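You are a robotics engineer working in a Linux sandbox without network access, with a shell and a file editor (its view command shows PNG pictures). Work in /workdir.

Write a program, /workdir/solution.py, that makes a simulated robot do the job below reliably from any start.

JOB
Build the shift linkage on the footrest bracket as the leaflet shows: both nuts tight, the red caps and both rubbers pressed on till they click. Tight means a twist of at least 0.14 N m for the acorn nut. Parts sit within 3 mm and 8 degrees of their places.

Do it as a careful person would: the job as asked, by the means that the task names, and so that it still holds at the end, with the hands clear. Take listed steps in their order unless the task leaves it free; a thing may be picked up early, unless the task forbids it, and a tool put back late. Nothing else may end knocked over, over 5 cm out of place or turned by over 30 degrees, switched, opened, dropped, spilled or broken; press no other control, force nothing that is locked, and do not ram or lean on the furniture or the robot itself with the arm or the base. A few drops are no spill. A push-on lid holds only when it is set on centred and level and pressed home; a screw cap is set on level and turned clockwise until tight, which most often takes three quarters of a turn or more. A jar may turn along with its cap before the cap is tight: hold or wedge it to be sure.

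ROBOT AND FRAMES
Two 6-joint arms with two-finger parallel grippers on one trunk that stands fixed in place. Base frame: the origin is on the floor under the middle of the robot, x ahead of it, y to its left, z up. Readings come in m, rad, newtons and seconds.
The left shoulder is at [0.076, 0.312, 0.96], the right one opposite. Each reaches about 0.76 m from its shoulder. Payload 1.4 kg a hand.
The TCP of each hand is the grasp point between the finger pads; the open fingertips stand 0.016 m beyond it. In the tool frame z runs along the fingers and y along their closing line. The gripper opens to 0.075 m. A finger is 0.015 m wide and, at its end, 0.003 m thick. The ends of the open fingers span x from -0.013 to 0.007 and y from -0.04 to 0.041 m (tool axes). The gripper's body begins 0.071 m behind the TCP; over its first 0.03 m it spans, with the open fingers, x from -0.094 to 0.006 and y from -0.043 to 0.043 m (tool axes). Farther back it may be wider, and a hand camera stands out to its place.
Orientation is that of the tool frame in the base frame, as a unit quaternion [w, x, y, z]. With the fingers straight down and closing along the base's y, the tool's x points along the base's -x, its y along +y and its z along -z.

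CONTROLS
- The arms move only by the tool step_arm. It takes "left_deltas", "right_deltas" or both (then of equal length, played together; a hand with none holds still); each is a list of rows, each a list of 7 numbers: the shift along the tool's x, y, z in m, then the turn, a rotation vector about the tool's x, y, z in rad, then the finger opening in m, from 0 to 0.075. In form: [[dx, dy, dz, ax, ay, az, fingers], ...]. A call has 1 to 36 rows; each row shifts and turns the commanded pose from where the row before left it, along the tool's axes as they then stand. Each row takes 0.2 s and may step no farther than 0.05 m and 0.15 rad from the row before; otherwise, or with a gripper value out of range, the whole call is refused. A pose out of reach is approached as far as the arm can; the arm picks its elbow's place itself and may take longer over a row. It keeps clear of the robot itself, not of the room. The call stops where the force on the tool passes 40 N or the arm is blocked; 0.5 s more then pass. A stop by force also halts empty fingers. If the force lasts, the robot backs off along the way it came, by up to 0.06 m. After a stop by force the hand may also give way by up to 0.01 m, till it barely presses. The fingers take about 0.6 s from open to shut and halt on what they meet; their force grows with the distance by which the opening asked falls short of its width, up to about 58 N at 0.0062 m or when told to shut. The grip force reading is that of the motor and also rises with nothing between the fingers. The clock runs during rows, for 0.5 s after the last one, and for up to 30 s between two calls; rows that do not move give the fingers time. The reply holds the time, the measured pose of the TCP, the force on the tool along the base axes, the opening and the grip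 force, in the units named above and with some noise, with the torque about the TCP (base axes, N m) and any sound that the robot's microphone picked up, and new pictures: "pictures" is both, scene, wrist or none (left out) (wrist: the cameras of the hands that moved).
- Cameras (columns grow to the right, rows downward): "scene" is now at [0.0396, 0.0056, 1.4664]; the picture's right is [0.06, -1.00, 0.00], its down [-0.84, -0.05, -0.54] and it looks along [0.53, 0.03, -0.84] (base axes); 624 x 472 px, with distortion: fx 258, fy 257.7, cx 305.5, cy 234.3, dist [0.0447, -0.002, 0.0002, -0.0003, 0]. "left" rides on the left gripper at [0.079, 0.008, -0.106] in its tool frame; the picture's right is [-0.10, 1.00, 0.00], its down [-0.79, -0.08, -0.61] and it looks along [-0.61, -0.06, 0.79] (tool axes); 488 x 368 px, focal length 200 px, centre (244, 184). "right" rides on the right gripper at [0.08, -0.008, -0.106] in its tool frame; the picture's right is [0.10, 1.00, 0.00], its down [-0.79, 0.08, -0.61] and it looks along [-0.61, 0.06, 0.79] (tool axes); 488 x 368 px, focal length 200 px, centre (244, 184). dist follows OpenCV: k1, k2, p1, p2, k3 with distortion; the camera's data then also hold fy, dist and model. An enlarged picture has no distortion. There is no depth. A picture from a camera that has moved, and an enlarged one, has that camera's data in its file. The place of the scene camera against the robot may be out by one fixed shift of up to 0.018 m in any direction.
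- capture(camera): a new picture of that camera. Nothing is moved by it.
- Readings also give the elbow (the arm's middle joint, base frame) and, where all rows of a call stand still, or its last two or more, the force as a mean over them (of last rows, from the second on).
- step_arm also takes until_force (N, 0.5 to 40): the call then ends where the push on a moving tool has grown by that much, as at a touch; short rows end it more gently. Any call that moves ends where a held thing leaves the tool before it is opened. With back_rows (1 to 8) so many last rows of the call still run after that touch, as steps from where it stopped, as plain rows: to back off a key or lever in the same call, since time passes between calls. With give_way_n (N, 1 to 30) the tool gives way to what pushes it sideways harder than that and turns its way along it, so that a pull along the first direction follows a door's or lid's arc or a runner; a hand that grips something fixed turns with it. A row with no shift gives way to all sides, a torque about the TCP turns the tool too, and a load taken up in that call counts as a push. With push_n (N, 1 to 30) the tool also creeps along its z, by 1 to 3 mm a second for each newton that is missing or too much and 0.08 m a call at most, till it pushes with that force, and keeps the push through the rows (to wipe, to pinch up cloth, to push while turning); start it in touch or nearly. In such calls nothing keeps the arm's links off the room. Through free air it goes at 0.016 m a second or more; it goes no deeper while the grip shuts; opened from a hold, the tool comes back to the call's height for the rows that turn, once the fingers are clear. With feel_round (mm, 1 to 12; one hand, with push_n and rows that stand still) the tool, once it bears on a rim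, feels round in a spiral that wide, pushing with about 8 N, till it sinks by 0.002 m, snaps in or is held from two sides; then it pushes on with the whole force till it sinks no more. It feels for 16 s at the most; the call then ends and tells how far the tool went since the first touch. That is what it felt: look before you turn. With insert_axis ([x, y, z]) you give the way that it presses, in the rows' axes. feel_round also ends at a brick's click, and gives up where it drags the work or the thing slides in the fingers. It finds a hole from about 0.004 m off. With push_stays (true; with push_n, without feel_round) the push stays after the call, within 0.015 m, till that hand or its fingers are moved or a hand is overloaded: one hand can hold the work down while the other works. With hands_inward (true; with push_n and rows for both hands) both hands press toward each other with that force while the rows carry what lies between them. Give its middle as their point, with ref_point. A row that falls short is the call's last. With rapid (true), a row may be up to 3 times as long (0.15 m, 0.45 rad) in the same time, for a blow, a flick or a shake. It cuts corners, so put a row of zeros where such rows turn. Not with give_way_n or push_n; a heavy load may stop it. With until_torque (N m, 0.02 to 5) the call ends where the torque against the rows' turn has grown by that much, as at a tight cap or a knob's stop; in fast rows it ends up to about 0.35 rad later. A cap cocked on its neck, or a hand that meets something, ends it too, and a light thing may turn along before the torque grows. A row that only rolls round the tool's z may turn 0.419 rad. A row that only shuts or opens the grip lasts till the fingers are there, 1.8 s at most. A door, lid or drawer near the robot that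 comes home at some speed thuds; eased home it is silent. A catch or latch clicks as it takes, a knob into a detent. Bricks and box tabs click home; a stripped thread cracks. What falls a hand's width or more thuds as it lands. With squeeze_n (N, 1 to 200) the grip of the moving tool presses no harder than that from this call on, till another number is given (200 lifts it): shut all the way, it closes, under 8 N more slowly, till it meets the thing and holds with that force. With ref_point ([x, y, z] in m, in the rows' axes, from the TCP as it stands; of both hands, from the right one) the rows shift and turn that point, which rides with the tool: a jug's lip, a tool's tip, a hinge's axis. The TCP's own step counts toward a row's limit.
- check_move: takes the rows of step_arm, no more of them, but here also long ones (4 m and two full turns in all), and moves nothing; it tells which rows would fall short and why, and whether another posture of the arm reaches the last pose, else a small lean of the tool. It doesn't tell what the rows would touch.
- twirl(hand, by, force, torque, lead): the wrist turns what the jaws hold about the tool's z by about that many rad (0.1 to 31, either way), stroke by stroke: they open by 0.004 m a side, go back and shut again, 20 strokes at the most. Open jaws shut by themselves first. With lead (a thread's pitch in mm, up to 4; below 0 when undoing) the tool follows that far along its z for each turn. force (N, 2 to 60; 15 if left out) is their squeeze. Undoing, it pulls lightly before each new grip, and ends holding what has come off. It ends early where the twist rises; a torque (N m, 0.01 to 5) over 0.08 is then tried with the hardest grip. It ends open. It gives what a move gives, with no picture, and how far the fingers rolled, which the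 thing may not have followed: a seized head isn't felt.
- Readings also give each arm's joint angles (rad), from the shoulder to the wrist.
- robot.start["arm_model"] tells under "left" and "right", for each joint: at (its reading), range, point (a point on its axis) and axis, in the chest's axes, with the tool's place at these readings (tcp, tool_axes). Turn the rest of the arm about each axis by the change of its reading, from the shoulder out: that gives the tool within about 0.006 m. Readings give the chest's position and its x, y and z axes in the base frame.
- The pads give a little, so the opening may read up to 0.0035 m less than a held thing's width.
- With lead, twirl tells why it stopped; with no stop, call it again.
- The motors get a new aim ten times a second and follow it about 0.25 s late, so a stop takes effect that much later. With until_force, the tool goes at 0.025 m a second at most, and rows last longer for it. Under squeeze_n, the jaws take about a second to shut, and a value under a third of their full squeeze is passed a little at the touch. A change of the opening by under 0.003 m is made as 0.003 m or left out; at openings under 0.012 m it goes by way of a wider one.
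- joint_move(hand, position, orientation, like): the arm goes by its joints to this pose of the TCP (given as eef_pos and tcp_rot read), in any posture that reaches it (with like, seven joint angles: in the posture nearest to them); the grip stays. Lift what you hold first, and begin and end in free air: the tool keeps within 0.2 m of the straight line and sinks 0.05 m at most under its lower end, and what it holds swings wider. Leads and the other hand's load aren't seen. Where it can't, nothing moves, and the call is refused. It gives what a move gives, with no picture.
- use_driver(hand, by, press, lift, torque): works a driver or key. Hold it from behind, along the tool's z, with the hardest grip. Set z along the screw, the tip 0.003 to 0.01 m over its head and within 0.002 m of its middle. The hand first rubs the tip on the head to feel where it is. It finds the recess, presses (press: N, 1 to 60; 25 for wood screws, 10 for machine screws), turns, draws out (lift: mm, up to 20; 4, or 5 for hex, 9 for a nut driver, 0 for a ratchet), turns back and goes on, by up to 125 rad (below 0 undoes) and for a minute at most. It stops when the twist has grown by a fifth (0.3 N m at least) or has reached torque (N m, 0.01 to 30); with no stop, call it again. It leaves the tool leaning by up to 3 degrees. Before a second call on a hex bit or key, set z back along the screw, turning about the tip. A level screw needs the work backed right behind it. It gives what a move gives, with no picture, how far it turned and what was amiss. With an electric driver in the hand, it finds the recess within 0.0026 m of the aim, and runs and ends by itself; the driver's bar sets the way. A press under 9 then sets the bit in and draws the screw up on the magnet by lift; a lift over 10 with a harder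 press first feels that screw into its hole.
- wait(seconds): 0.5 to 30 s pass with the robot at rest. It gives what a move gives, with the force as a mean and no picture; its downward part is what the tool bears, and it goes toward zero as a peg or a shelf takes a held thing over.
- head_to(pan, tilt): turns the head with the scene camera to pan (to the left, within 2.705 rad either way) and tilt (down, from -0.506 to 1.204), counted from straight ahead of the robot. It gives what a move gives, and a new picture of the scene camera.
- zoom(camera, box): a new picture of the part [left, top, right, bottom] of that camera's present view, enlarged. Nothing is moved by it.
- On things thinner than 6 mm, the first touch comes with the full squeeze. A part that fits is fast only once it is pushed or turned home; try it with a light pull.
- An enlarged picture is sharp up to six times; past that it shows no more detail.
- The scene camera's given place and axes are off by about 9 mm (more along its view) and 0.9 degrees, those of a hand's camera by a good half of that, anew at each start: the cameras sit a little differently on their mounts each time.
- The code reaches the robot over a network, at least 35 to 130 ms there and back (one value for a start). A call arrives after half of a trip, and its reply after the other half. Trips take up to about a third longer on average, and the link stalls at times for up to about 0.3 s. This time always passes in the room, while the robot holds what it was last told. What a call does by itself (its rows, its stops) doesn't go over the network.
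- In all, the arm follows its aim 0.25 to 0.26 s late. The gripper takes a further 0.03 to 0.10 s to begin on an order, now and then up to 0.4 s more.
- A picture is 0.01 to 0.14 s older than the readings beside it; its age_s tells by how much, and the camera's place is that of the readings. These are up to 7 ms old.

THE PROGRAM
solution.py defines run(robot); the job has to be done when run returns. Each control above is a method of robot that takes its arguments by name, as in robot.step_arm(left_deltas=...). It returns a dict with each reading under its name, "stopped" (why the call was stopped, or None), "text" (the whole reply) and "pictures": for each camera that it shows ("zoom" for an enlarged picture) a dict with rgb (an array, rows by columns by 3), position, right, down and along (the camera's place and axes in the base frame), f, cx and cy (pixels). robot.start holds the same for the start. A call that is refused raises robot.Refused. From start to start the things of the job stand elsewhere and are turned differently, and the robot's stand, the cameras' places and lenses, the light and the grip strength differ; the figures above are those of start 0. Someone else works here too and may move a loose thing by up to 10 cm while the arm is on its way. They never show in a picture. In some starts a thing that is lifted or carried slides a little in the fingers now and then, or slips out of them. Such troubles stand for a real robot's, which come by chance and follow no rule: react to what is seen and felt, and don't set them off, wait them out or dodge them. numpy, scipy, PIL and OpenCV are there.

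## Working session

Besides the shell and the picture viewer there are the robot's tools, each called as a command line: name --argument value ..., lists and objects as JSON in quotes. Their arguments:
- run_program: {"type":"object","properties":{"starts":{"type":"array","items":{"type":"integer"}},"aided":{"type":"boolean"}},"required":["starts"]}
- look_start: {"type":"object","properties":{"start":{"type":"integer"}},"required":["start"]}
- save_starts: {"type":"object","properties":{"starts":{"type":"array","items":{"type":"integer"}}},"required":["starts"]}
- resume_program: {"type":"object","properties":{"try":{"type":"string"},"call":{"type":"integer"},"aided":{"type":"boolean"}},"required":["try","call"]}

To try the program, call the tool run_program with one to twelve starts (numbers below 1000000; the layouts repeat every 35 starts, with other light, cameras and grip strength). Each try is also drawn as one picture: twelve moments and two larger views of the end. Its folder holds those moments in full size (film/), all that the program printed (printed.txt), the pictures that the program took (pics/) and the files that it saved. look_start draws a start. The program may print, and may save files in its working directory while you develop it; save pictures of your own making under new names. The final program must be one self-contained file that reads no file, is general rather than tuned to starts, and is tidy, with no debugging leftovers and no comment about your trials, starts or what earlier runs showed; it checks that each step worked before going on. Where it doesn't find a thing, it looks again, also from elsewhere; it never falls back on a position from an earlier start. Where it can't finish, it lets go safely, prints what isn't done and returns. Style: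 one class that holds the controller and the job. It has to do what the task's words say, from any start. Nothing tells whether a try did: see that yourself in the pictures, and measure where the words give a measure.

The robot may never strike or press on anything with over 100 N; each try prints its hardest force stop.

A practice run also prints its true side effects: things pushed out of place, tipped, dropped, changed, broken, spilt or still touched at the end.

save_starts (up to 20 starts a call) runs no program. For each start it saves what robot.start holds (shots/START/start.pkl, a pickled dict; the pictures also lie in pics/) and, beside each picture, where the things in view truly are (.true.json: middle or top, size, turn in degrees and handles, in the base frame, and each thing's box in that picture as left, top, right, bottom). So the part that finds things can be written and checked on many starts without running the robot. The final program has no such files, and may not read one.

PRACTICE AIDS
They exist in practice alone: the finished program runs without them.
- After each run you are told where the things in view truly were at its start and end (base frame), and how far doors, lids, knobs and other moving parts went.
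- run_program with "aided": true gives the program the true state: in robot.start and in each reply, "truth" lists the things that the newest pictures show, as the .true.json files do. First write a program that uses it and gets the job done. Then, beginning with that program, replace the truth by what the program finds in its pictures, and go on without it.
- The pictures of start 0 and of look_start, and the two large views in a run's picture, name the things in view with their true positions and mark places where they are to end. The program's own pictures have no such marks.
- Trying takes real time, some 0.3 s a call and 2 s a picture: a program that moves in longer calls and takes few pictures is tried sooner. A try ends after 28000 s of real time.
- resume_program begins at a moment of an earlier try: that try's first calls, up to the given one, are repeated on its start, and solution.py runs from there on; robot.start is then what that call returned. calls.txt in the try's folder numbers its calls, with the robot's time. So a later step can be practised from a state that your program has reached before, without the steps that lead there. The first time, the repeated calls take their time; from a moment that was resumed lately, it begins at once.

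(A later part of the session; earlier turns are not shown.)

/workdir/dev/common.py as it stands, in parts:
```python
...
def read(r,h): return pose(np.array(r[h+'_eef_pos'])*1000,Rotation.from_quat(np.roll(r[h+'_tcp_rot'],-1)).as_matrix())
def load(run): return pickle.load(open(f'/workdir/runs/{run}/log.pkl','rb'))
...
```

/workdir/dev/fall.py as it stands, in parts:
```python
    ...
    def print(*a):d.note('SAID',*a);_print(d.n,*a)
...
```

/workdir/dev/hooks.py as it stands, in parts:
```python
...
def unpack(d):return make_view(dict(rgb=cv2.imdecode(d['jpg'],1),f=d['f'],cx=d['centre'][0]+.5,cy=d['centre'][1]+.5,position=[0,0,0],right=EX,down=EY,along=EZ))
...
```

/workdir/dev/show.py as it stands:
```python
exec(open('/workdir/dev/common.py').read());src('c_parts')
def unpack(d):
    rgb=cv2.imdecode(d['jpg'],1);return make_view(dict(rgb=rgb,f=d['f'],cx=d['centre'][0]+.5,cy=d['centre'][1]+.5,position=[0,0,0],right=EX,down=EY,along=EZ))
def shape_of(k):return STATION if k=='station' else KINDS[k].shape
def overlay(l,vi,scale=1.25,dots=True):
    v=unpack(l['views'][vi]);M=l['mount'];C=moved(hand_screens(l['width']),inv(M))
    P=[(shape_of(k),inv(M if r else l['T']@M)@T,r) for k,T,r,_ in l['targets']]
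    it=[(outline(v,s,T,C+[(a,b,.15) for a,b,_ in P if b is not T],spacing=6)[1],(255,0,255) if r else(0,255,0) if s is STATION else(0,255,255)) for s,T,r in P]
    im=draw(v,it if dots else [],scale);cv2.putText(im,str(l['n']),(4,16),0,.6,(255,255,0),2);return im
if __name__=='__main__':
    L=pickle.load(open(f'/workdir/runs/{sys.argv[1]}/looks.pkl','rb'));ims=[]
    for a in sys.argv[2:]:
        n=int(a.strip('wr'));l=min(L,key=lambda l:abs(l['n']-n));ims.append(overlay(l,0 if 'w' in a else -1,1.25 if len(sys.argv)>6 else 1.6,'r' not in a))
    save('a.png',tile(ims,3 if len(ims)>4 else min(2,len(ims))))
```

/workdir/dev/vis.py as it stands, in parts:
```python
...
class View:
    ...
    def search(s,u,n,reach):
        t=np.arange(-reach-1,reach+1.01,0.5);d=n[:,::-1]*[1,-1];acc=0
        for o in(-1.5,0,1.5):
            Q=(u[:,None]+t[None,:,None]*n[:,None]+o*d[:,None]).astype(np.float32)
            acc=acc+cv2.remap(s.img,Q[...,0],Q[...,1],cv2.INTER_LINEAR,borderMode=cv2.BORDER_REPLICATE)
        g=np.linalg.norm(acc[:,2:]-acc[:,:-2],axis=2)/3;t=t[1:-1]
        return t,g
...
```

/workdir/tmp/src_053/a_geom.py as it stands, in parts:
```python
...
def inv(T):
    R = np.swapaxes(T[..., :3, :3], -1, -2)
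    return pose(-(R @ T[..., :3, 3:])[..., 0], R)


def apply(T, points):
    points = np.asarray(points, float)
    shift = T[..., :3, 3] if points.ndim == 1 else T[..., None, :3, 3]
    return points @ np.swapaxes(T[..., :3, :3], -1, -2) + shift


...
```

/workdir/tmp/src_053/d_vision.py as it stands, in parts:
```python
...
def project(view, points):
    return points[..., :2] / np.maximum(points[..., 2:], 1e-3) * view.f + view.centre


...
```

View /workdir/tmp/a.png

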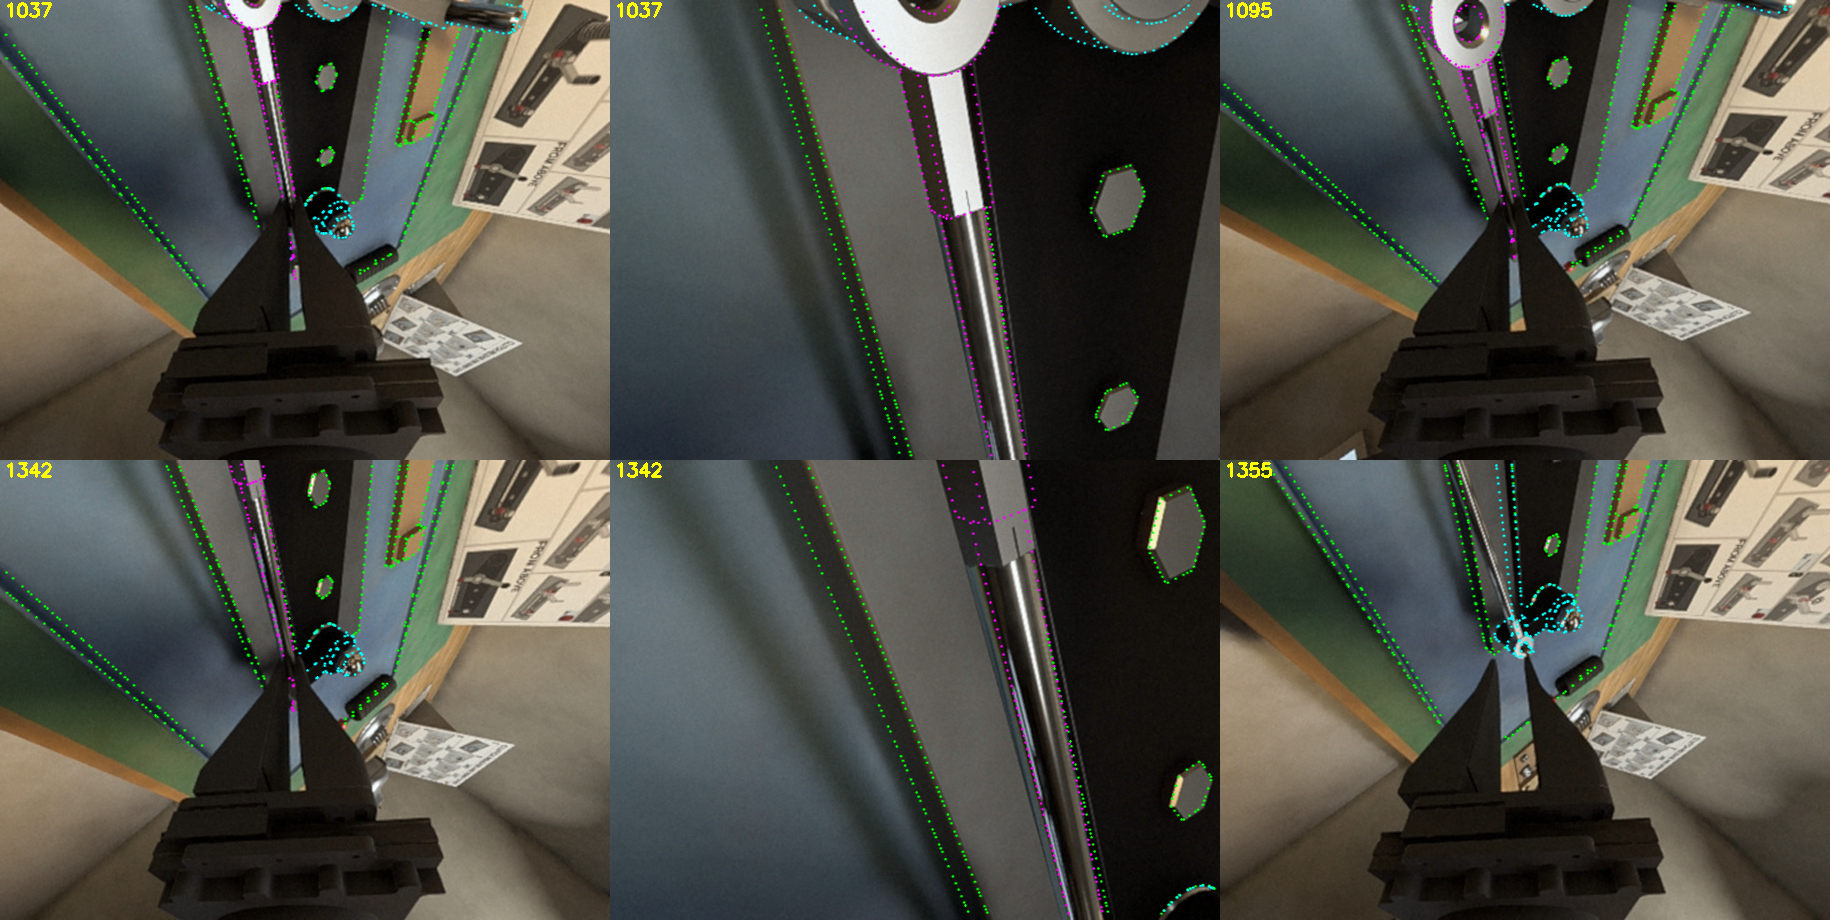

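```bash
cd /workdir; cat > tmp/q13.py <<'E'
__name__='x';exec(open('/workdir/dev/ff.py').read())
import re,glob
for f in sorted(glob.glob('/workdir/runs/05[023]_*/log.txt')+glob.glob('/workdir/runs/04[5-9]_*/log.txt')):
    run=f.split('/')[-2];on=None;rows=[]
    for l in open(f):
        if m:=re.search(r'PICK rod (\w+) cost (\S+) direct',l):cost=m[1][0]+m[2]
        if 'PLACE rod' in l:on=[];taps=''
        elif on is not None and (m:=re.search(r'^ *(\d+) .*held (\S+) slid \[(.*?)\] at \[(.*?)\] tilt \[(.*?)\] yaw (\S+) TRUE \[(.*?)\] t(\S+) y(\S+)',l)):on.append(m)
        elif on is not None and (m:=re.search(r'TAP (\d+) (\w+)',l)):taps+=m[2][0]
        elif on is not None and re.search('BUILT|SAID',l):
            if len(on)>1:rows.append((cost,on[1],taps,'ok' if 'BUILT' in l else l.split('rod: ')[-1].strip()[:20]))
            on=None
    if not rows:continue
    L={l['n']:l for l in pickle.load(open(f'/workdir/runs/{run}/looks.pkl','rb'))}
    for cost,m,taps,res in rows:
        l=L[int(m[1])];P=[t for t in l['targets'] if t[2]][0][1];v=unpack(l['views'][0]);ends=apply(P,[[0,70,4],[0,-70,4]]);near=ends[ends[:,0].argmax()]
        px=project(v,apply(inv(l['mount']),near));at=np.array(m[4].split(),float);T=np.array(m[7].split(),float);t=np.array(m[5].split(),float)
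        print(run,cost,'eye',near.round(),'row',px[1].round(),'camside',np.sign(l['T'][1,0]),'err',(T-at-[0,0,4]).round(1),'tilt',t[1],m[8],taps,res)
E
OMP_NUM_THREADS=1 python3 tmp/q13.py
```

```text
Traceback (most recent call last):
  File "/workdir/tmp/q13.py", line 14, in <module>
    L={l['n']:l for l in pickle.load(open(f'/workdir/runs/{run}/looks.pkl','rb'))}
                                     ~~~~^^^^^^^^^^^^^^^^^^^^^^^^^^^^^^^^^^^^^^^
FileNotFoundError: [Errno 2] No such file or directory: '/workdir/runs/045_start14/looks.pkl'
```

```bash
cd /workdir; sed -i "s/    if not rows:continue/    if not rows or not glob.glob(f'\/workdir\/runs\/{run}\/looks.pkl'):continue/" tmp/q13.py; OMP_NUM_THREADS=1 python3 tmp/q13.py
```

```text
047_start12 l0.29 eye [68.  0. 23.] row 59.0 camside 1.0 err [-0.2  0.7 -0.2] tilt 4.5 5 TFT ok
047_start13 l0.52 eye [70. -0. 12.] row 59.0 camside 1.0 err [-0.2  0.6 -1.1] tilt 4.4 4 TT ok
047_start15 l2.19 eye [ 85.   0. -17.] row 2.0 camside 1.0 err [-0.5  0.2 -1.3] tilt 4.6 5 TT ok
047_start16 l0.29 eye [71.  0. 11.] row 50.0 camside 1.0 err [ 0.1 -0.9 -0.7] tilt 4.4 4 TT an eye of the rod ha
047_start16 l0.74 eye [70.  0. 22.] row 51.0 camside 1.0 err [-1.7  0.4  0.3] tilt 4.4 6 TFT an eye of the rod ha
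047_start16 l2.05 eye [52. -0. 18.] row 87.0 camside -1.0 err [-0.5  0.9  1.4] tilt 4.2 5 TT an eye of the rod ha
047_start16 l1.4 eye [ 46.   0. -18.] row 119.0 camside 1.0 err [ 0.4  0.9 -0.5] tilt 4.2 5 TT an eye of the rod ha
047_start16 l2.45 eye [ 46.   1. -17.] row 119.0 camside 1.0 err [ 0.   0.9 -0.4] tilt 4.0 5 TT an eye of the rod ha
047_start16 l2.69 eye [86.  0. 29.] row 14.0 camside -1.0 err [ 1.1  0.6 -2.2] tilt 3.8 4 TT ok
047_start4 l1.65 eye [86.  0. -6.] row 12.0 camside 1.0 err [-0.4 -0.6 -0.8] tilt 4.3 6 TT ok
047_start6 l2.53 eye [85.  0. -4.] row 12.0 camside 1.0 err [ 0.4 -0.7 -2.5] tilt 4.1 4 TT ok
047_start8 l1.45 eye [86. -0. -5.] row 15.0 camside 1.0 err [-1.3  0.8  1.1] tilt 4.7 6 TT ok
047_start9 l2.25 eye [88. -1. -1.] row 13.0 camside 1.0 err [-0.8  1.   1.8] tilt 4.6 3 TT ok
049_start16 l0.46 eye [69.  0. 24.] row 51.0 camside 1.0 err [-0.9  0.3  0.7] tilt 4.8 5 TT ok
050_start12 l0.29 eye [69. -0. 22.] row 57.0 camside 1.0 err [-0.6  1.   0.5] tilt 4.8 5 TT ok
050_start13 l0.49 eye [70. -0. 11.] row 59.0 camside 1.0 err [-0.8  0.7 -0.4] tilt 4.2 5 TT ok
050_start17 l2.24 eye [88. -1.  0.] row 17.0 camside 1.0 err [-0.4  0.1 -0.1] tilt 4.4 3 TT ok
050_start18 l0.79 eye [68. -0. 23.] row 60.0 camside 1.0 err [0.6 0.7 0.6] tilt 4.8 5 TT ok
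050_start19 l2.48 eye [ 85.   0. -16.] row 1.0 camside 1.0 err [ 0.9  0.3 -1. ] tilt 4.6 5 TT ok
050_start6 l2.5 eye [88. -1.  1.] row 5.0 camside 1.0 err [ 0.4 -0.8 -0.2] tilt 5.1 4 TT ok
050_start8 l1.37 eye [87. -0. -5.] row 11.0 camside 1.0 err [ 0.   0.3 -1.4] tilt 4.0 4 TT ok
052_start35 l2.1 eye [88. -1. -0.] row -11.0 camside 1.0 err [ 0.5  0.3 -0.7] tilt 5.1 4 TT ok
052_start36 l0.46 eye [70. -0. 25.] row 59.0 camside 1.0 err [-0.9  0.5 -0.8] tilt 4.8 4 TT ok
052_start37 l0.53 eye [68.  0. 21.] row 39.0 camside 1.0 err [-0.2  0.1 -1.7] tilt 4.4 4 TT ok
052_start38 l0.65 eye [70.  0.  9.] row 73.0 camside 1.0 err [-0.4  0.4 -0.8] tilt 4.3 4 TT ok
052_start40 l0.29 eye [69. -0. 25.] row 62.0 camside 1.0 err [-0.4  0.6  1.6] tilt 5.1 5 TT ok
052_start42 l0.18 eye [69.  1. 22.] row 52.0 camside 1.0 err [-0.1  0.2 -1.9] tilt 4.1 5 TT ok
052_start44 l2.27 eye [87.  0. -2.] row 43.0 camside 1.0 err [-0.7 -0.3  0.7] tilt 4.1 5 TT ok
052_start45 l0.56 eye [68. -0. 23.] row 60.0 camside 1.0 err [-0.9  0.1 -0.5] tilt 4.2 4 TT ok
052_start46 l0.15 eye [70. -0. 23.] row 44.0 camside 1.0 err [0.3 0.3 0.4] tilt 4.8 5 TT ok
053_start39 l1.47 eye [87. -0. -1.] row -9.0 camside 1.0 err [-0.9  1.  -0.2] tilt 4.7 3 TT an eye of the rod ha
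053_start39 l2.7 eye [106.  -0. -18.] row -120.0 camside 1.0 err [-1.4 -3.3  0.9] tilt 5.0 2 TFT ok
053_start41 l2.36 eye [ 85.   0. -15.] row 19.0 camside 1.0 err [ 0.8 -0.8 -1.4] tilt 4.8 5 TFT an eye of the rod ha
053_start41 l2.64 eye [ 91.   1. -39.] row -12.0 camside 1.0 err [-0.8  0.7 -0.2] tilt 4.3 4 TT ok
053_start47 l0.29 eye [69. -0. 23.] row 52.0 camside 1.0 err [-0.9 -0.1  0. ] tilt 4.5 4 TT ok
053_start48 l0.3 eye [71. -0. 11.] row 59.0 camside 1.0 err [-0.7  0.1 -0.7] tilt 4.2 4 TT ok
053_start49 l0.56 eye [70. -0. 22.] row 58.0 camside 1.0 err [-0.6 -0.3 -0.3] tilt 4.9 4 TT ok
053_start50 l2.26 eye [88. -0.  2.] row -11.0 camside 1.0 err [0.5 0.4 0.7] tilt 5.0 4 TT ok
053_start51 l0.29 eye [69. -0. 24.] row 55.0 camside 1.0 err [-0.7 -0.5 -1. ] tilt 4.8 4 TT ok
053_start52 l2.35 eye [86. -1. -1.] row 17.0 camside 1.0 err [0.3 1.1 1.6] tilt 4.7 4 TT ok
053_start54 l2.53 eye [87. -1.  1.] row 5.0 camside 1.0 err [-1.9  2.4  2.4] tilt 4.3 2 TT ok
053_start81 l0.29 eye [69.  0. 24.] row 54.0 camside 1.0 err [-0.3  0.7 -1. ] tilt 4.4 4 TFT an eye of the rod ha
053_start81 l0.87 eye [87.  0. 11.] row 5.0 camside 1.0 err [-1.   0.1 -1.3] tilt 4.9 4 TFFFFFFF the rod does not go 
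053_start81 l2.46 eye [69. -0. -8.] row 61.0 camside 1.0 err [-2.4  0.  -1.4] tilt 4.5 139 FTFFFT an eye of the rod ha
```

```bash
cd /workdir; ls src runs | head -80; wc -l src/*; sed -n 1,200p src/i_ctrl.py
```

```text
runs:
002_start0
003_start0
004_start0
005_start0
006_start1
006_start2
006_start3
007_start11
007_start13
007_start14
007_start15
007_start17
007_start5
007_start6
007_start8
008_start0
009_start0
009_start17
010_start0
011_start1
012_start1
013_start1
014_start1
015_start1
016_start1
017_start1
018_start1
019_start1
020_start1
021_start1
022_start1
023_start1
024_start1
025_start1
026_start1
027_start1
028_start1
029_start1
030_start1
031_start1
032_start1
033_start1
034_start1
035_start1
036_start1
037_start7
038_start1
039_start1
040_start1
041_start0
041_start2
041_start3
041_start5
042_start10
042_start11
042_start2
042_start4
042_start5
042_start6
042_start8
042_start9
043_start10
043_start12
043_start7
044_start12
045_start12
045_start13
045_start14
045_start15
045_start4
045_start6
045_start8
045_start9
046_start0
046_start1
046_start2
046_start3
047_start12
047_start13
   153 src/a_geom.py
   113 src/b_shape.py
   286 src/c_parts.py
   153 src/d_vision.py
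   356 src/e_find.py
    86 src/f_arm.py
   259 src/g_plan.py
    46 src/h_steps.py
   790 src/i_ctrl.py
  2242 total
class Fitter:
    """Drives the robot through the job."""

    def __init__(self, robot):
        self.robot = robot
        self.readings, self.clicks, self.swings = {}, 0, 0
        chest = np.array(robot.start["chest position"])
        self.arms = [make_arm(hand, make_chain(robot.start["arm_model"][hand], chest)) for hand in HANDS]
        self.head = self.clutter = self.maps = self.first_scene = None
        self.loose, self.built, self.missed, self.troubled = [], {}, [], set()
        self.take_in(robot.start)

    # ------------------------------------------------------------ talking to the robot

    def call(self, name, **arguments):
        try:
            reply = getattr(self.robot, name)(**arguments)
        except self.robot.Refused as refusal:
            raise RuntimeError(f"the robot refused: {refusal}") from refusal
        self.take_in(reply)
        return reply

    def take_in(self, reply):
        self.readings.update(reply)
        self.clicks += len(re.findall(r"heard:.*(?:snap|click)", reply["text"]))
        for arm in self.arms:
            q = backward(arm.chain, self.read_pose(arm))
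            note_motion(arm, q if np.isfinite(q).all() else np.delete(self.reading(arm, "joint angles"), 2))

    def reading(self, arm, name):
        return np.array(self.readings[f"{arm.hand}_{name}"])

    def width(self, arm):
        return 1000 * float(self.reading(arm, "width"))

    def read_pose(self, arm):
        R = Rotation.from_quat(np.roll(self.reading(arm, "tcp_rot"), -1)).as_matrix()
        return pose(self.reading(arm, "eef_pos") * 1000, R)

    def picture(self, camera):
        return make_view(self.call("capture", camera=camera)["pictures"][camera])

    def zoom(self, camera, view, pixel, factor):
        half = view.size / 2 / factor
        middle = np.clip(pixel, half, view.size - half)
        return make_view(self.call("zoom", camera=camera, box=[*map(float, middle - half), *map(float, middle + half)])
                         ["pictures"]["zoom"])

    # ------------------------------------------------------------ moving

    def follow(self, arm, path, **options):
        """Plays a path of joint readings as steps of the tool; returns why it was stopped, or None."""
        if not np.isfinite(path).all():
            raise RuntimeError(f"the {arm.hand} arm cannot reach that far")
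        start, poses = arm.q, forward(arm.chain, refined(arm, path + arm.strain))[0]
        steps = inv(poses[:-1]) @ poses[1:]
        rows = np.c_[steps[:, :3, 3] / 1000, rotvec(steps[:, :3, :3]),
                     np.full(len(steps), 0 if arm.held else arm.opening / 1000)]
        reached = True
        for first in range(0, len(rows), 36):
            reply = self.call("step_arm", **{f"{arm.hand}_deltas": rows[first:first + 36].tolist()}, **options)
            if arm.held and self.width(arm) < arm.held.width / 2:
                lost, arm.held, arm.opening, arm.strain = arm.held, None, 0, np.zeros(6)
                raise RuntimeError(f"the {lost.kind} has slipped out of the fingers")
            if reply["stopped"]:
                arm.strain = np.zeros(6)
                return reply["stopped"]
            reached &= "out of reach" not in reply["text"]
        arm.strain = (arm.strain + (path[-1] - path[0]) - (arm.q - start)) * reached
        return None

    def move(self, arm, goal, spacing=10, push=0, point=(0, 0, 0)):
        """Goes straight to a pose, and presses down at a point of the tool by push newtons more."""
        path = path_toward(arm, goal, spacing)
        if len(path) > 1:
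            self.follow(arm, path + np.linspace(0, strain_for(arm, push, point), len(path)))

    def go_toward(self, arm, goal, **options):
        """Goes straight toward a pose as far as the arm reaches."""
        path = path_toward(arm, goal, 5)
        if len(path) > 1:
            self.follow(arm, path, **options)

    def back_off(self, arm, distance):
        self.go_toward(arm, drawn_back(true_pose(arm), distance))

    def stand(self, arm, rows=1, **options):
        return self.follow(arm, np.tile(arm.q, (rows + 1, 1)), **options)

    def relax(self, arm):
        """Takes back what the joints' aims have run ahead while the tool was held up."""
        self.follow(arm, np.linspace(arm.q, arm.q - arm.strain, 4))

    def travel(self, arm, goal):
        arm.strain = np.zeros(6)
        stop = self.follow(arm, route(arm, self.maps, goal))
        arm.strain = np.zeros(6)
        if stop or np.linalg.norm(gap(true_pose(arm), goal)[:3]) > 40:
            raise RuntimeError(f"the {arm.hand} arm was stopped on its way: {stop or 'out of reach'}")

    def park(self, arm):
        if abs(arm.q - arm.parked).max() > 0.1:
            self.travel(arm, true_pose(arm, arm.parked))

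    def open_hand(self, arm, opening):
        arm.held, arm.opening = None, opening
        self.stand(arm, 2)

    def settle(self, arm, goal, tolerance):
        """Corrects by the joint readings until the tool is near a goal; True if it was there already.

        A tool that is held up from below is not pressed on.
        """
        for count in range(6):
            error = gap(true_pose(arm), goal)
            if aim_depth(arm) > 10:
                error[2] = max(error[2], 0)
            if (abs(error) < np.repeat(tolerance, (2, 1, 3))).all():
                return count == 0
            self.move(arm, nudged(true_pose(arm), error * np.where(abs(error) > np.repeat((3, 0.02), 3), 1, GAINS)))
        return False

    def guide(self, arm, aim, tolerance, part=None):
        """Corrects and looks until the tool is where aim() wants it."""
        for _ in range(4):
            if self.settle(arm, aim(), tolerance):
                return
            self.look(arm, part)

    # ------------------------------------------------------------ seeing

    def find_station(self):
        """Finds the station with the head camera and tells the arms where they stand."""
        for arm in self.arms:
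            self.follow(arm, np.array([arm.q, arm.parked]))
        for pan in (0.15, -0.25, 0.55):
            wide = make_view(self.call("head_to", pan=pan, tilt=0.98)["pictures"]["scene"])
            view = self.zoom("scene", wide, wide.centre, 465 / wide.f)
            station = target(STATION, EYE)
            guesses = [inv(view.pose) @ turn(EZ, pan - 0.15) @ pose([x, y, 744]) @ turn(EZ, yaw + 0.15 - pan)
                       for x, y, yaw in product((400, 480, 560), (-80, 20, 120, 220), (-0.06, 0, 0.06))]
            self.head, _ = find_carrier([view], inv(guesses[16]), spread(200, 0.3), EYE, [station], (), guesses, 45, 2)
            if station.score > 0.3:
                self.head_views()
                work = view.pose @ inv(self.head)
                for arm in self.arms:
                    arm.base = pose(self.head[:3, 3]) @ turn(EZ, -heading(work)) @ pose(-view.pose[:3, 3])
                return
        raise RuntimeError("the bracket is not in sight")

    def close_views(self, name, wide, camera, focal_length):
        return [self.zoom(name, wide, project(wide, apply(inv(camera), spot)), focal_length / wide.f)
                for spot in product((-70, 130), (-290, 0, 290), (0,))]

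    def head_views(self):
        wide = self.picture("scene")
        views = [self.zoom("scene", wide, wide.centre, 465 / wide.f), *self.close_views("scene", wide, self.head, 1400)]
        self.head, _ = match(views, self.head, spread(20, 0.03), EYE, [target(STATION, EYE)],
                             reaches=(20, 15, 11, 8, 5, 3, 2))
        return views

    def survey(self):
        """Finds the loose parts with the head camera, first where they were last seen."""
        for arm in self.arms:
            self.park(arm)
        scene = overview(self.head_views(), self.head)
        self.clutter, self.first_scene = clutter_map(scene), self.first_scene or scene
        for name, count in (("lever", 120), ("shift arm", 1)):
            if name in self.built:
                find_heading(scene, self.built[name], count, self.built.values())
        perched = [make_part(kind, pose(spot), KINDS[kind].ways[0]) for kind, spot in PERCHES.items()]
        known, self.loose, rivals = self.loose + perched, [], []
        for part in known:
            if part.kind in self.unseen() and (part.way.lying or not part.way.fallen):
                before = part.merit
                rate(part, scene, scene.tints.get(part.kind, scene.tints["any"]))
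                if part.merit > max(before - 0.25, 0.7):
                    (rivals if part.kind in self.troubled and KINDS[part.kind].tumbles else self.loose).append(part)
        for kind in self.unseen():
            self.seek(scene, kind, rivals, novelty(scene, self.first_scene))
        self.update_maps()

    def unseen(self):
        """The kinds of the parts that are neither built in nor found."""
        kinds = [step.kind for step in STEPS if step.name not in self.built]
        for part in self.loose:
            kinds.remove(part.kind)
        return sorted(kinds, key=SEARCH_ORDER.index)

    def seek(self, scene, kind, rivals, new):
        """Adds the likeliest part of a kind. After trouble with that kind, it may lie anyhow and on anything."""
        troubled, others = kind in self.troubled, [*self.loose, *self.built.values()]
        tint = free_tint(scene, kind, others, new * troubled)
        parts = candidates(scene.plan, tint, kind, KINDS[kind].ways, 9)
        for way in KINDS[kind].tumbles if troubled else ():
            parts += candidates(scene.plan, tint * (grown(cv2.medianBlur(new, 5), 12) > 0.25), kind, [way], 6)
        ground = terrain(others) if troubled else None
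        for part in parts:
            rate(part, scene, tint, ground)
        rivals = [part for part in rivals if part.kind == kind
```

```bash
cd /workdir; cat src/c_parts.py
```

```text
# ---------------------------------------------------------------- the station, the parts, the hand

PIVOT, SHAFT, POST = (-5, 40), (-5, -100), (20, 100)
CRANK = 45
TOE = (75, -30)
TRAY = (-125, 175, -330, 330)
MAT_LEVEL = -4
PERCHES = {"rod": (120, -10, 16), "washer": (-75, 255, 14)}


def casting_outline(inset):
    return np.vstack([circle(21.31 - inset, SHAFT, 10, (181, 354)), circle(23.27 - inset, POST, 10, (-6, 148)),
                      [inset - 28.56, 44.49]])


def fixture_solids():
    return [
        solid(rectangle(109.41, 269.42), 1.57, 14),
        solid(casting_outline(0), 14, 21.52),
        solid(casting_outline(0), 21.52, 23.90, casting_outline(1.8), rims="", sides=False),
        *[cylinder(16.18, 23.90, 26, centre) for centre in (PIVOT, SHAFT, POST)],
        *[cylinder(7.02, 23.90, 27.06, (0, y), corners=6, rims="h", sides=False) for y in (-5, -55)],
        *stud(5.05, 26, 55.77, PIVOT, 0.98),
        solid(rectangle(12.12, 12.12, SHAFT), 26, 42.67, rims="h"),
        *stud(5.05, 42.67, 55.77, SHAFT, 0.98),
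        *stud(8.85, 26, 106.57, POST, 4, top=6.25),
        solid(rectangle(35.03, 169.97, (120, -10)), 1.57, 8),
        *[solid(rectangle(25.78, 19.76, (120, y)), 8, 16.05, rims="h") for y in (60, -80)],
        solid(rectangle(39.91, 39.91, (-75, 255)), 1.57, 8),
        solid(rectangle(28, 16, (-75, 255)), 8, 14, rims="", sides=False)]


def rim_solids():
    solids = []
    for out, half, yaw in ((147.15, 310, 0), (147.15, 310, 180), (327.17, 130, 90), (327.17, 130, 270)):
        side = pose([25, 0, 5.02]) @ turn(EZ, yaw * DEG) @ pose([out, 0, 0])
        solids += [cylinder(2.33, -half, half, corners=12, rims="", at=side @ turn(EX, np.pi / 2)),
                   solid(rectangle(1.6, 2 * half), -9, 0, at=side, rims="", sides=False)]
    return solids


def bushing_solids():
    return [cylinder(14, 0, 3.8), cylinder(8.95, 3.8, 15.8), cylinder(5.35, 0, 15.8, bore=True)]


def lever_solids():
    return [cylinder(17.9, 0, 11.9), cylinder(9.3, 0, 11.9, bore=True),
            bar(CRANK, 7.5, 11.5, np.pi), bar(np.hypot(*TOE), 7.5, 11.5, np.arctan2(*TOE[::-1])),
            *stud(3, 11.5, 27.7, (-CRANK, 0), 0.6), *stud(4.95, 11.5, 47.6, TOE, 2.5, top=3.4)]


def washer_solids():
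    return [cylinder(13.9, 0, 2.9), cylinder(5.9, 0, 2.9, bore=True)]


def arm_solids():
    return [cylinder(15.95, 0, 18.5), solid(rectangle(12.5, 12.5), 0, 18.5, bore=True),
            bar(CRANK, 7.8, 15.5, np.pi), *stud(2.9, 15.5, 32.6, (-CRANK, 0), 0.6)]


def nut_solids():
    angles = np.linspace(0, 1.45, 6)
    return [cylinder(10.95, 0, 10.6, corners=6),
            cylinder(10.95, 10.6, 10.8, top=10.3, corners=6, rims="h", sides=False),
            *dome(9.15 * np.cos(angles), 10.8 + 8.1 * np.sin(angles)), cylinder(5.2, 0, 10, rims="l", bore=True)]


def rod_solids():
    ends = [(0, 70), (0, -70)]
    return [*[cylinder(8.9, 0, 8, end) for end in ends], *[cylinder(3.4, 0, 8, end, bore=True) for end in ends],
            *[solid(rectangle(7.0, 16, (0, y)), 0.9, 7.1) for y in (54, -54)],
            cylinder(3.2, -46, 46, corners=16, at=pose([0, 0, 4]) @ turn(EX, np.pi / 2), rims="")]


def cap_solids():
    return [cylinder(7.5, 0, 11.7), *dome((7.5, 3.8, 0.7), (11.7, 13.7, 14)), cylinder(3.2, 0, 9, rims="l", bore=True)]


def rubber_solids(radius, core, bore, chamfer, ribs, neck, lip, length, crown):
    return [*[cylinder(radius, low, high, corners=24) for low, high in ribs],
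            cylinder(chamfer, 0, ribs[0][0], top=radius, corners=24, rims="l"),
            cylinder(core, 1, neck, corners=24, rims=""), cylinder(bore, 0, 10, corners=24, rims="l", bore=True),
            cylinder(core, neck, lip, top=radius, corners=24, rims="h"),
            cylinder(radius, lip, length, top=crown, corners=24, rims="h")]


def peg_rubber_solids():
    ribs = [(1.7, 6.5)] + [(3.05 + 8.66 * k, 6.5 + 8.66 * k) for k in range(1, 9)]
    return rubber_solids(16.95, 15.65, 10.4, 16.1, ribs, 80, 85.2, 87.3, 13.9)


def toe_rubber_solids():
    ribs = [(1.35 + 7.75 * k, 4.5 + 7.75 * k) for k in range(5)]
    return rubber_solids(11, 9.75, 6.4, 10, ribs, 39.4, 41.1, 43.1, 8.1)


FINGER_LAYERS = [  # z, then the back in x and the inner and outer face in y; the front is at x = 6
    (16, -4.74, 0, 2.37), (14, -6.67, 0, 3.05), (4, -16.16, 0, 4.84), (-8, -26.8, 0.63, 6.91),
    (-14, -32.2, 1.02, 8.7), (-22, -39.6, 1.52, 12.11), (-34, -50.12, 2.24, 17.15), (-44, -60.28, 2.86, 21.34)]


def finger_solids(side, opening=0):
    outlines = [np.array([[6, outer], [back, outer], [back, inner], [6, inner]])[::side] * [1, side]
                + [0, side * opening / 2] for _, back, inner, outer in FINGER_LAYERS]
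    return [solid(outlines[k + 1], FINGER_LAYERS[k + 1][0], FINGER_LAYERS[k][0], outlines[k], rims="" if k else "h")
            for k in range(len(outlines) - 1)]


FIXTURES = make_shape(fixture_solids())
STATION = make_shape(fixture_solids() + rim_solids())
FINGERS = {side: make_shape(finger_solids(side)) for side in (1, -1)}
PALM = make_shape([solid(rectangle(100, 130, (-44, 0)), -200, -44)])


def hand_screens(opening):
    return [(FINGERS[side], pose([0, side * opening / 2, 0]), -0.7) for side in (1, -1)] + [(PALM, EYE, -0.7)]


def box_points(low, high, spacing):
    axes = [np.linspace(a, b, int(np.ceil((b - a) / spacing)) + 1) for a, b in zip(low, high)]
    points = np.array(list(product(*axes)))
    return points[(np.isclose(points, low) | np.isclose(points, high)).any(1)]


BODY_POINTS = np.vstack([box_points((-100, -55, -100), (8, 55, -53), 24),
                         box_points((-80, -38, -240), (-8, 38, -120), 40),
                         apply(pose([79.5, 0, -106]) @ turn(EY, -0.66), box_points((-60, -21, -14), (13, 21, 13), 22))])


def finger_points():
    layers, points = np.array(FINGER_LAYERS)[::-1], []
    for z in (16, 11, 5, -2, -10, -19, -28, -37, -45):
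        back, inner, outer = (np.interp(z, layers[:, 0], layers[:, k]) for k in (1, 2, 3))
        points += product(np.linspace(back, 6, int((6 - back) / (7 if z > -5 else 12)) + 2),
                          np.outer([-1, 1], [inner + 0.01, outer]).ravel(), [z])
    return np.array(points)


HAND_POINTS = np.vstack([finger_points(), BODY_POINTS])
HAND_MARGINS = np.digitize(-HAND_POINTS[:, 2], [5, 40])


def hand_points(opening):
    outward = np.sign(HAND_POINTS[:, 1:2]) * (HAND_POINTS[:, 2:] > -50) * EY
    return HAND_POINTS + np.multiply.outer(opening, outward) / 2


LEANS = (-20, -10, 0, 10, 20, 30, 38, 45)


def rest(width, tips, yaws=(0,), spots=((0, 0),), leans=LEANS, lying=EYE, rolls=(EYE,), cost=0):
    """Grips that take a part from where it stands or lies on level ground.

    Of the fingertips' heights and their spots, the earlier ones are preferred.
    """
    grips, costs = [], []
    for (i, tip), (j, spot), yaw, lean, roll in product(enumerate(tips), enumerate(spots), yaws, leans, rolls):
        fingers = roll @ pose([*spot, tip + 0.8 * bool(lean)]) @ downward(yaw * DEG, lean * DEG)
        grips.append(inv(lying) @ fingers @ pose([-0.5 - 7 * np.sin(lean * DEG), 0, -16]))
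        costs.append(cost + 0.5 * i + 0.3 * j + 2 * (1 + fingers[2, 2]))
    return Record(pose=lying, widths=np.full(len(grips), width), grips=np.array(grips), costs=np.array(costs))


def on_side(axis_height, length):
    return pose([-length / 2, 0, axis_height]) @ turn(EY, np.pi / 2)


def both_ways(*yaws):
    return [yaw + half for yaw in yaws for half in (0, 180)]


ROUND = 24


def turns(count):
    return turn(EZ, np.arange(count) * 2 * np.pi / count)


def make_way(T, symmetry, two_ended, fallen=False):
    """How a part rests: turned tells whether its heading matters, lying whether its ends can be mixed up."""
    lying = two_ended and abs(T[2, 2]) < 0.5
    return Record(pose=T, fallen=fallen, lying=lying, turned=symmetry < ROUND or lying or fallen)


def with_grips(way, rests, shape):
    """Gives a way those grips of some rests in which the open hand does not touch the part."""
    grips, widths, costs = (np.concatenate([vars(each)[name] for each in rests])
                            for name in ("grips", "widths", "costs"))
    points = apply(grips, hand_points(widths + 10))
    free = np.all([(points @ s.faces.T - s.offsets > 2).any(-1)
                   | (np.linalg.norm(points - s.middle, axis=-1) > s.radius + 2) for s in shape.solids], (0, 2))
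    way.grips, way.widths, way.costs = grips[free], widths[free], costs[free]
    return way


def make_kind(solids, symmetry, squeeze, *ways, two_ended=False, soft=0, tumbles=(), handles=()):
    """A kind of part, with a list of rests for each way in which it comes.

    One that is two-ended looks much the same from its open and its closed end, and soft is the diameter of
    one that gives in a grip. tumbles are the tilts and spins, in degrees, at which it may lie after a fall,
    and handles the middles and diameters of round places to take it by then.
    """
    shape = make_shape(solids)
    middle = pose(-shape.points.mean(0))
    fallen = [turn(EY, tilt * DEG) @ turn(EZ, spin * DEG) @ middle for tilt, spin in tumbles]
    return Record(shape=shape, symmetry=symmetry, squeeze=squeeze, two_ended=two_ended, soft=soft, handles=handles,
                  ways=[with_grips(make_way(rests[0].pose, symmetry, two_ended), rests, shape) for rests in ways],
                  tumbles=[make_way(on_ground(shape, T), symmetry, two_ended, True) for T in fallen])


def on_ground(shape, T):
    return raised(T, -apply(T, shape.points)[:, 2].min())


def fallen_way(kind, T):
    """The way of a part that lies askew at T, with grips across its handles besides the usual ones."""
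    way = make_way(turn(EZ, -np.arctan2(T[1, 2], T[0, 2])) @ pose(R=T[:3, :3]), kind.symmetry, kind.two_ended, True)
    rests = [kind.ways[0]]
    for k, (middle, width) in enumerate(kind.handles):
        x, y, z = apply(way.pose, middle)
        rests.append(rest(width, [z - 5.5, z - 3], both_ways(0), [(x, y)], lying=way.pose, cost=0.7 * k))
    points = apply(way.pose, kind.shape.points)
    (x, y, z), length = (points.min(0) + points.max(0)) / 2, np.ptp(points[:, 0])
    if np.ptp(points[:, 1]) < 30:
        rests.append(rest(length, [z - 4], both_ways(90), [(x, y)], lying=way.pose, cost=1))
    return with_grips(way, rests, kind.shape)


ROD_ROLLS = pose([0, 0, 4]) @ turn(EY, np.arange(-40, 41, 10) * DEG) @ pose([0, 0, -4])
KINDS = {
    "bushing": make_kind(bushing_solids(), ROUND, 30, [rest(17.6, [8.5, 10.5, 6.5])],
                         tumbles=[(25, 0), (55, 0), (113, 0), (180, 0)],
                         handles=[((0, 0, 10), 17.6), ((0, 0, 2), 27.7)]),
    "lever": make_kind(lever_solids(), 1, 45, [rest(35.7, [2.5, 5], both_ways(-40, -25, -10, 5, 20))],
                       tumbles=[(0, 0), (90, 104), (90, -61), (139, -87)],
                       handles=[((0, 0, 6), 35.7), ((*TOE, 30), 9.8), ((-CRANK, 0, 21), 5.9)]),
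    "washer": make_kind(washer_solids(), ROUND, 25, [rest(27.6, [-1, 0.5], leans=(-10, 0, 10, 20))],
                        tumbles=[(20, 0), (40, 0), (65, 0)], handles=[((0, 0, 1.5), 27.6)]),
    "arm": make_kind(arm_solids(), 1, 45, [rest(31.7, [5, 9], both_ways(-40, -20, 0, 20, 40))],
                     tumbles=[(0, 0), (90, 101), (90, -101), (166, 0)],
                     handles=[((0, 0, 9), 31.7), ((-CRANK, 0, 25), 5.7)]),
    "nut": make_kind(nut_solids(), 6, 30, [rest(19, [3.5, 6])],
                     tumbles=[(90, 30), (120, 30), (160, 0)], handles=[((0, 0, 6), 21)]),
    "rod": make_kind(rod_solids(), 2, 45, [rest(6.2, [-2, 0.5], [-90], [(0, 0), (0, 18), (0, -18), (0, 34), (0, -34)],
                                                leans=(-10, 0, 10, 20, 30), rolls=ROD_ROLLS)],
                     tumbles=[(0, 0)]),
    "cap": make_kind(cap_solids(), ROUND, 12, [rest(14.9, [4, 6, 7.5])],
                     two_ended=True, tumbles=[(90, 0), (170, 0)], handles=[((0, 0, 6.5), 14.9)]),
    "peg rubber": make_kind(peg_rubber_solids(), ROUND, 20,
                            [rest(33, [4, 9, 12], both_ways(0), [(12, 0), (24, 0), (0, 0)], (-30, *LEANS),
                                  on_side(16.3, 87))],
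                            [rest(33, [58])], two_ended=True, soft=33.9),
    "toe rubber": make_kind(toe_rubber_solids(), ROUND, 15,
                            [rest(21, [2, 5], both_ways(0), [(3, 0), (9, 0)], (-30, *LEANS), on_side(10.5, 43)),
                             rest(43, [2, 6, 9], both_ways(90), lying=on_side(10.5, 43), cost=1.5)],
                            [rest(21, [22])], two_ended=True, soft=22),
}


def make_part(kind, T, way=None):
    """A part; score and merit tell how well the hand's and the head's camera last saw it there.

    Its lead is the point that goes onto a stud, and landing is where that point last came to rest over its seat.
    """
    return Record(kind=kind, shape=KINDS[kind].shape, pose=T, surveyed=T, way=way,
                  lead=np.zeros(3), landing=np.zeros(3), score=0.0, merit=0.0, trust=0.0,
                  doubt=None, astray=None, fast=False, presses=0)


def shape_in_grip(part, width):
    """A soft part is squashed between the pads, which give way themselves under a deeper dent."""
    kind = KINDS[part.kind]
    dent = np.interp(kind.soft - width, (0, 1.8, 4.6), (0, 1.8, 2.8))
    return squashed(kind.shape, part.pose[1, :3], 1 - dent / kind.soft) if dent else kind.shape


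def mouth(part, T):
    """Where the part's hole opens, in the tool frame that T leads to; of the rod's eyes, the one by the camera."""
    ends = [[0, 70, 4], [0, -70, 4]] if part.kind == "rod" else [[0, 0, 4]]
    return max(apply(T @ part.pose, ends), key=lambda point: point[0])


def ground_level(x, y):
    return 0 if TRAY[0] < x < TRAY[1] and TRAY[2] < y < TRAY[3] else MAT_LEVEL
```

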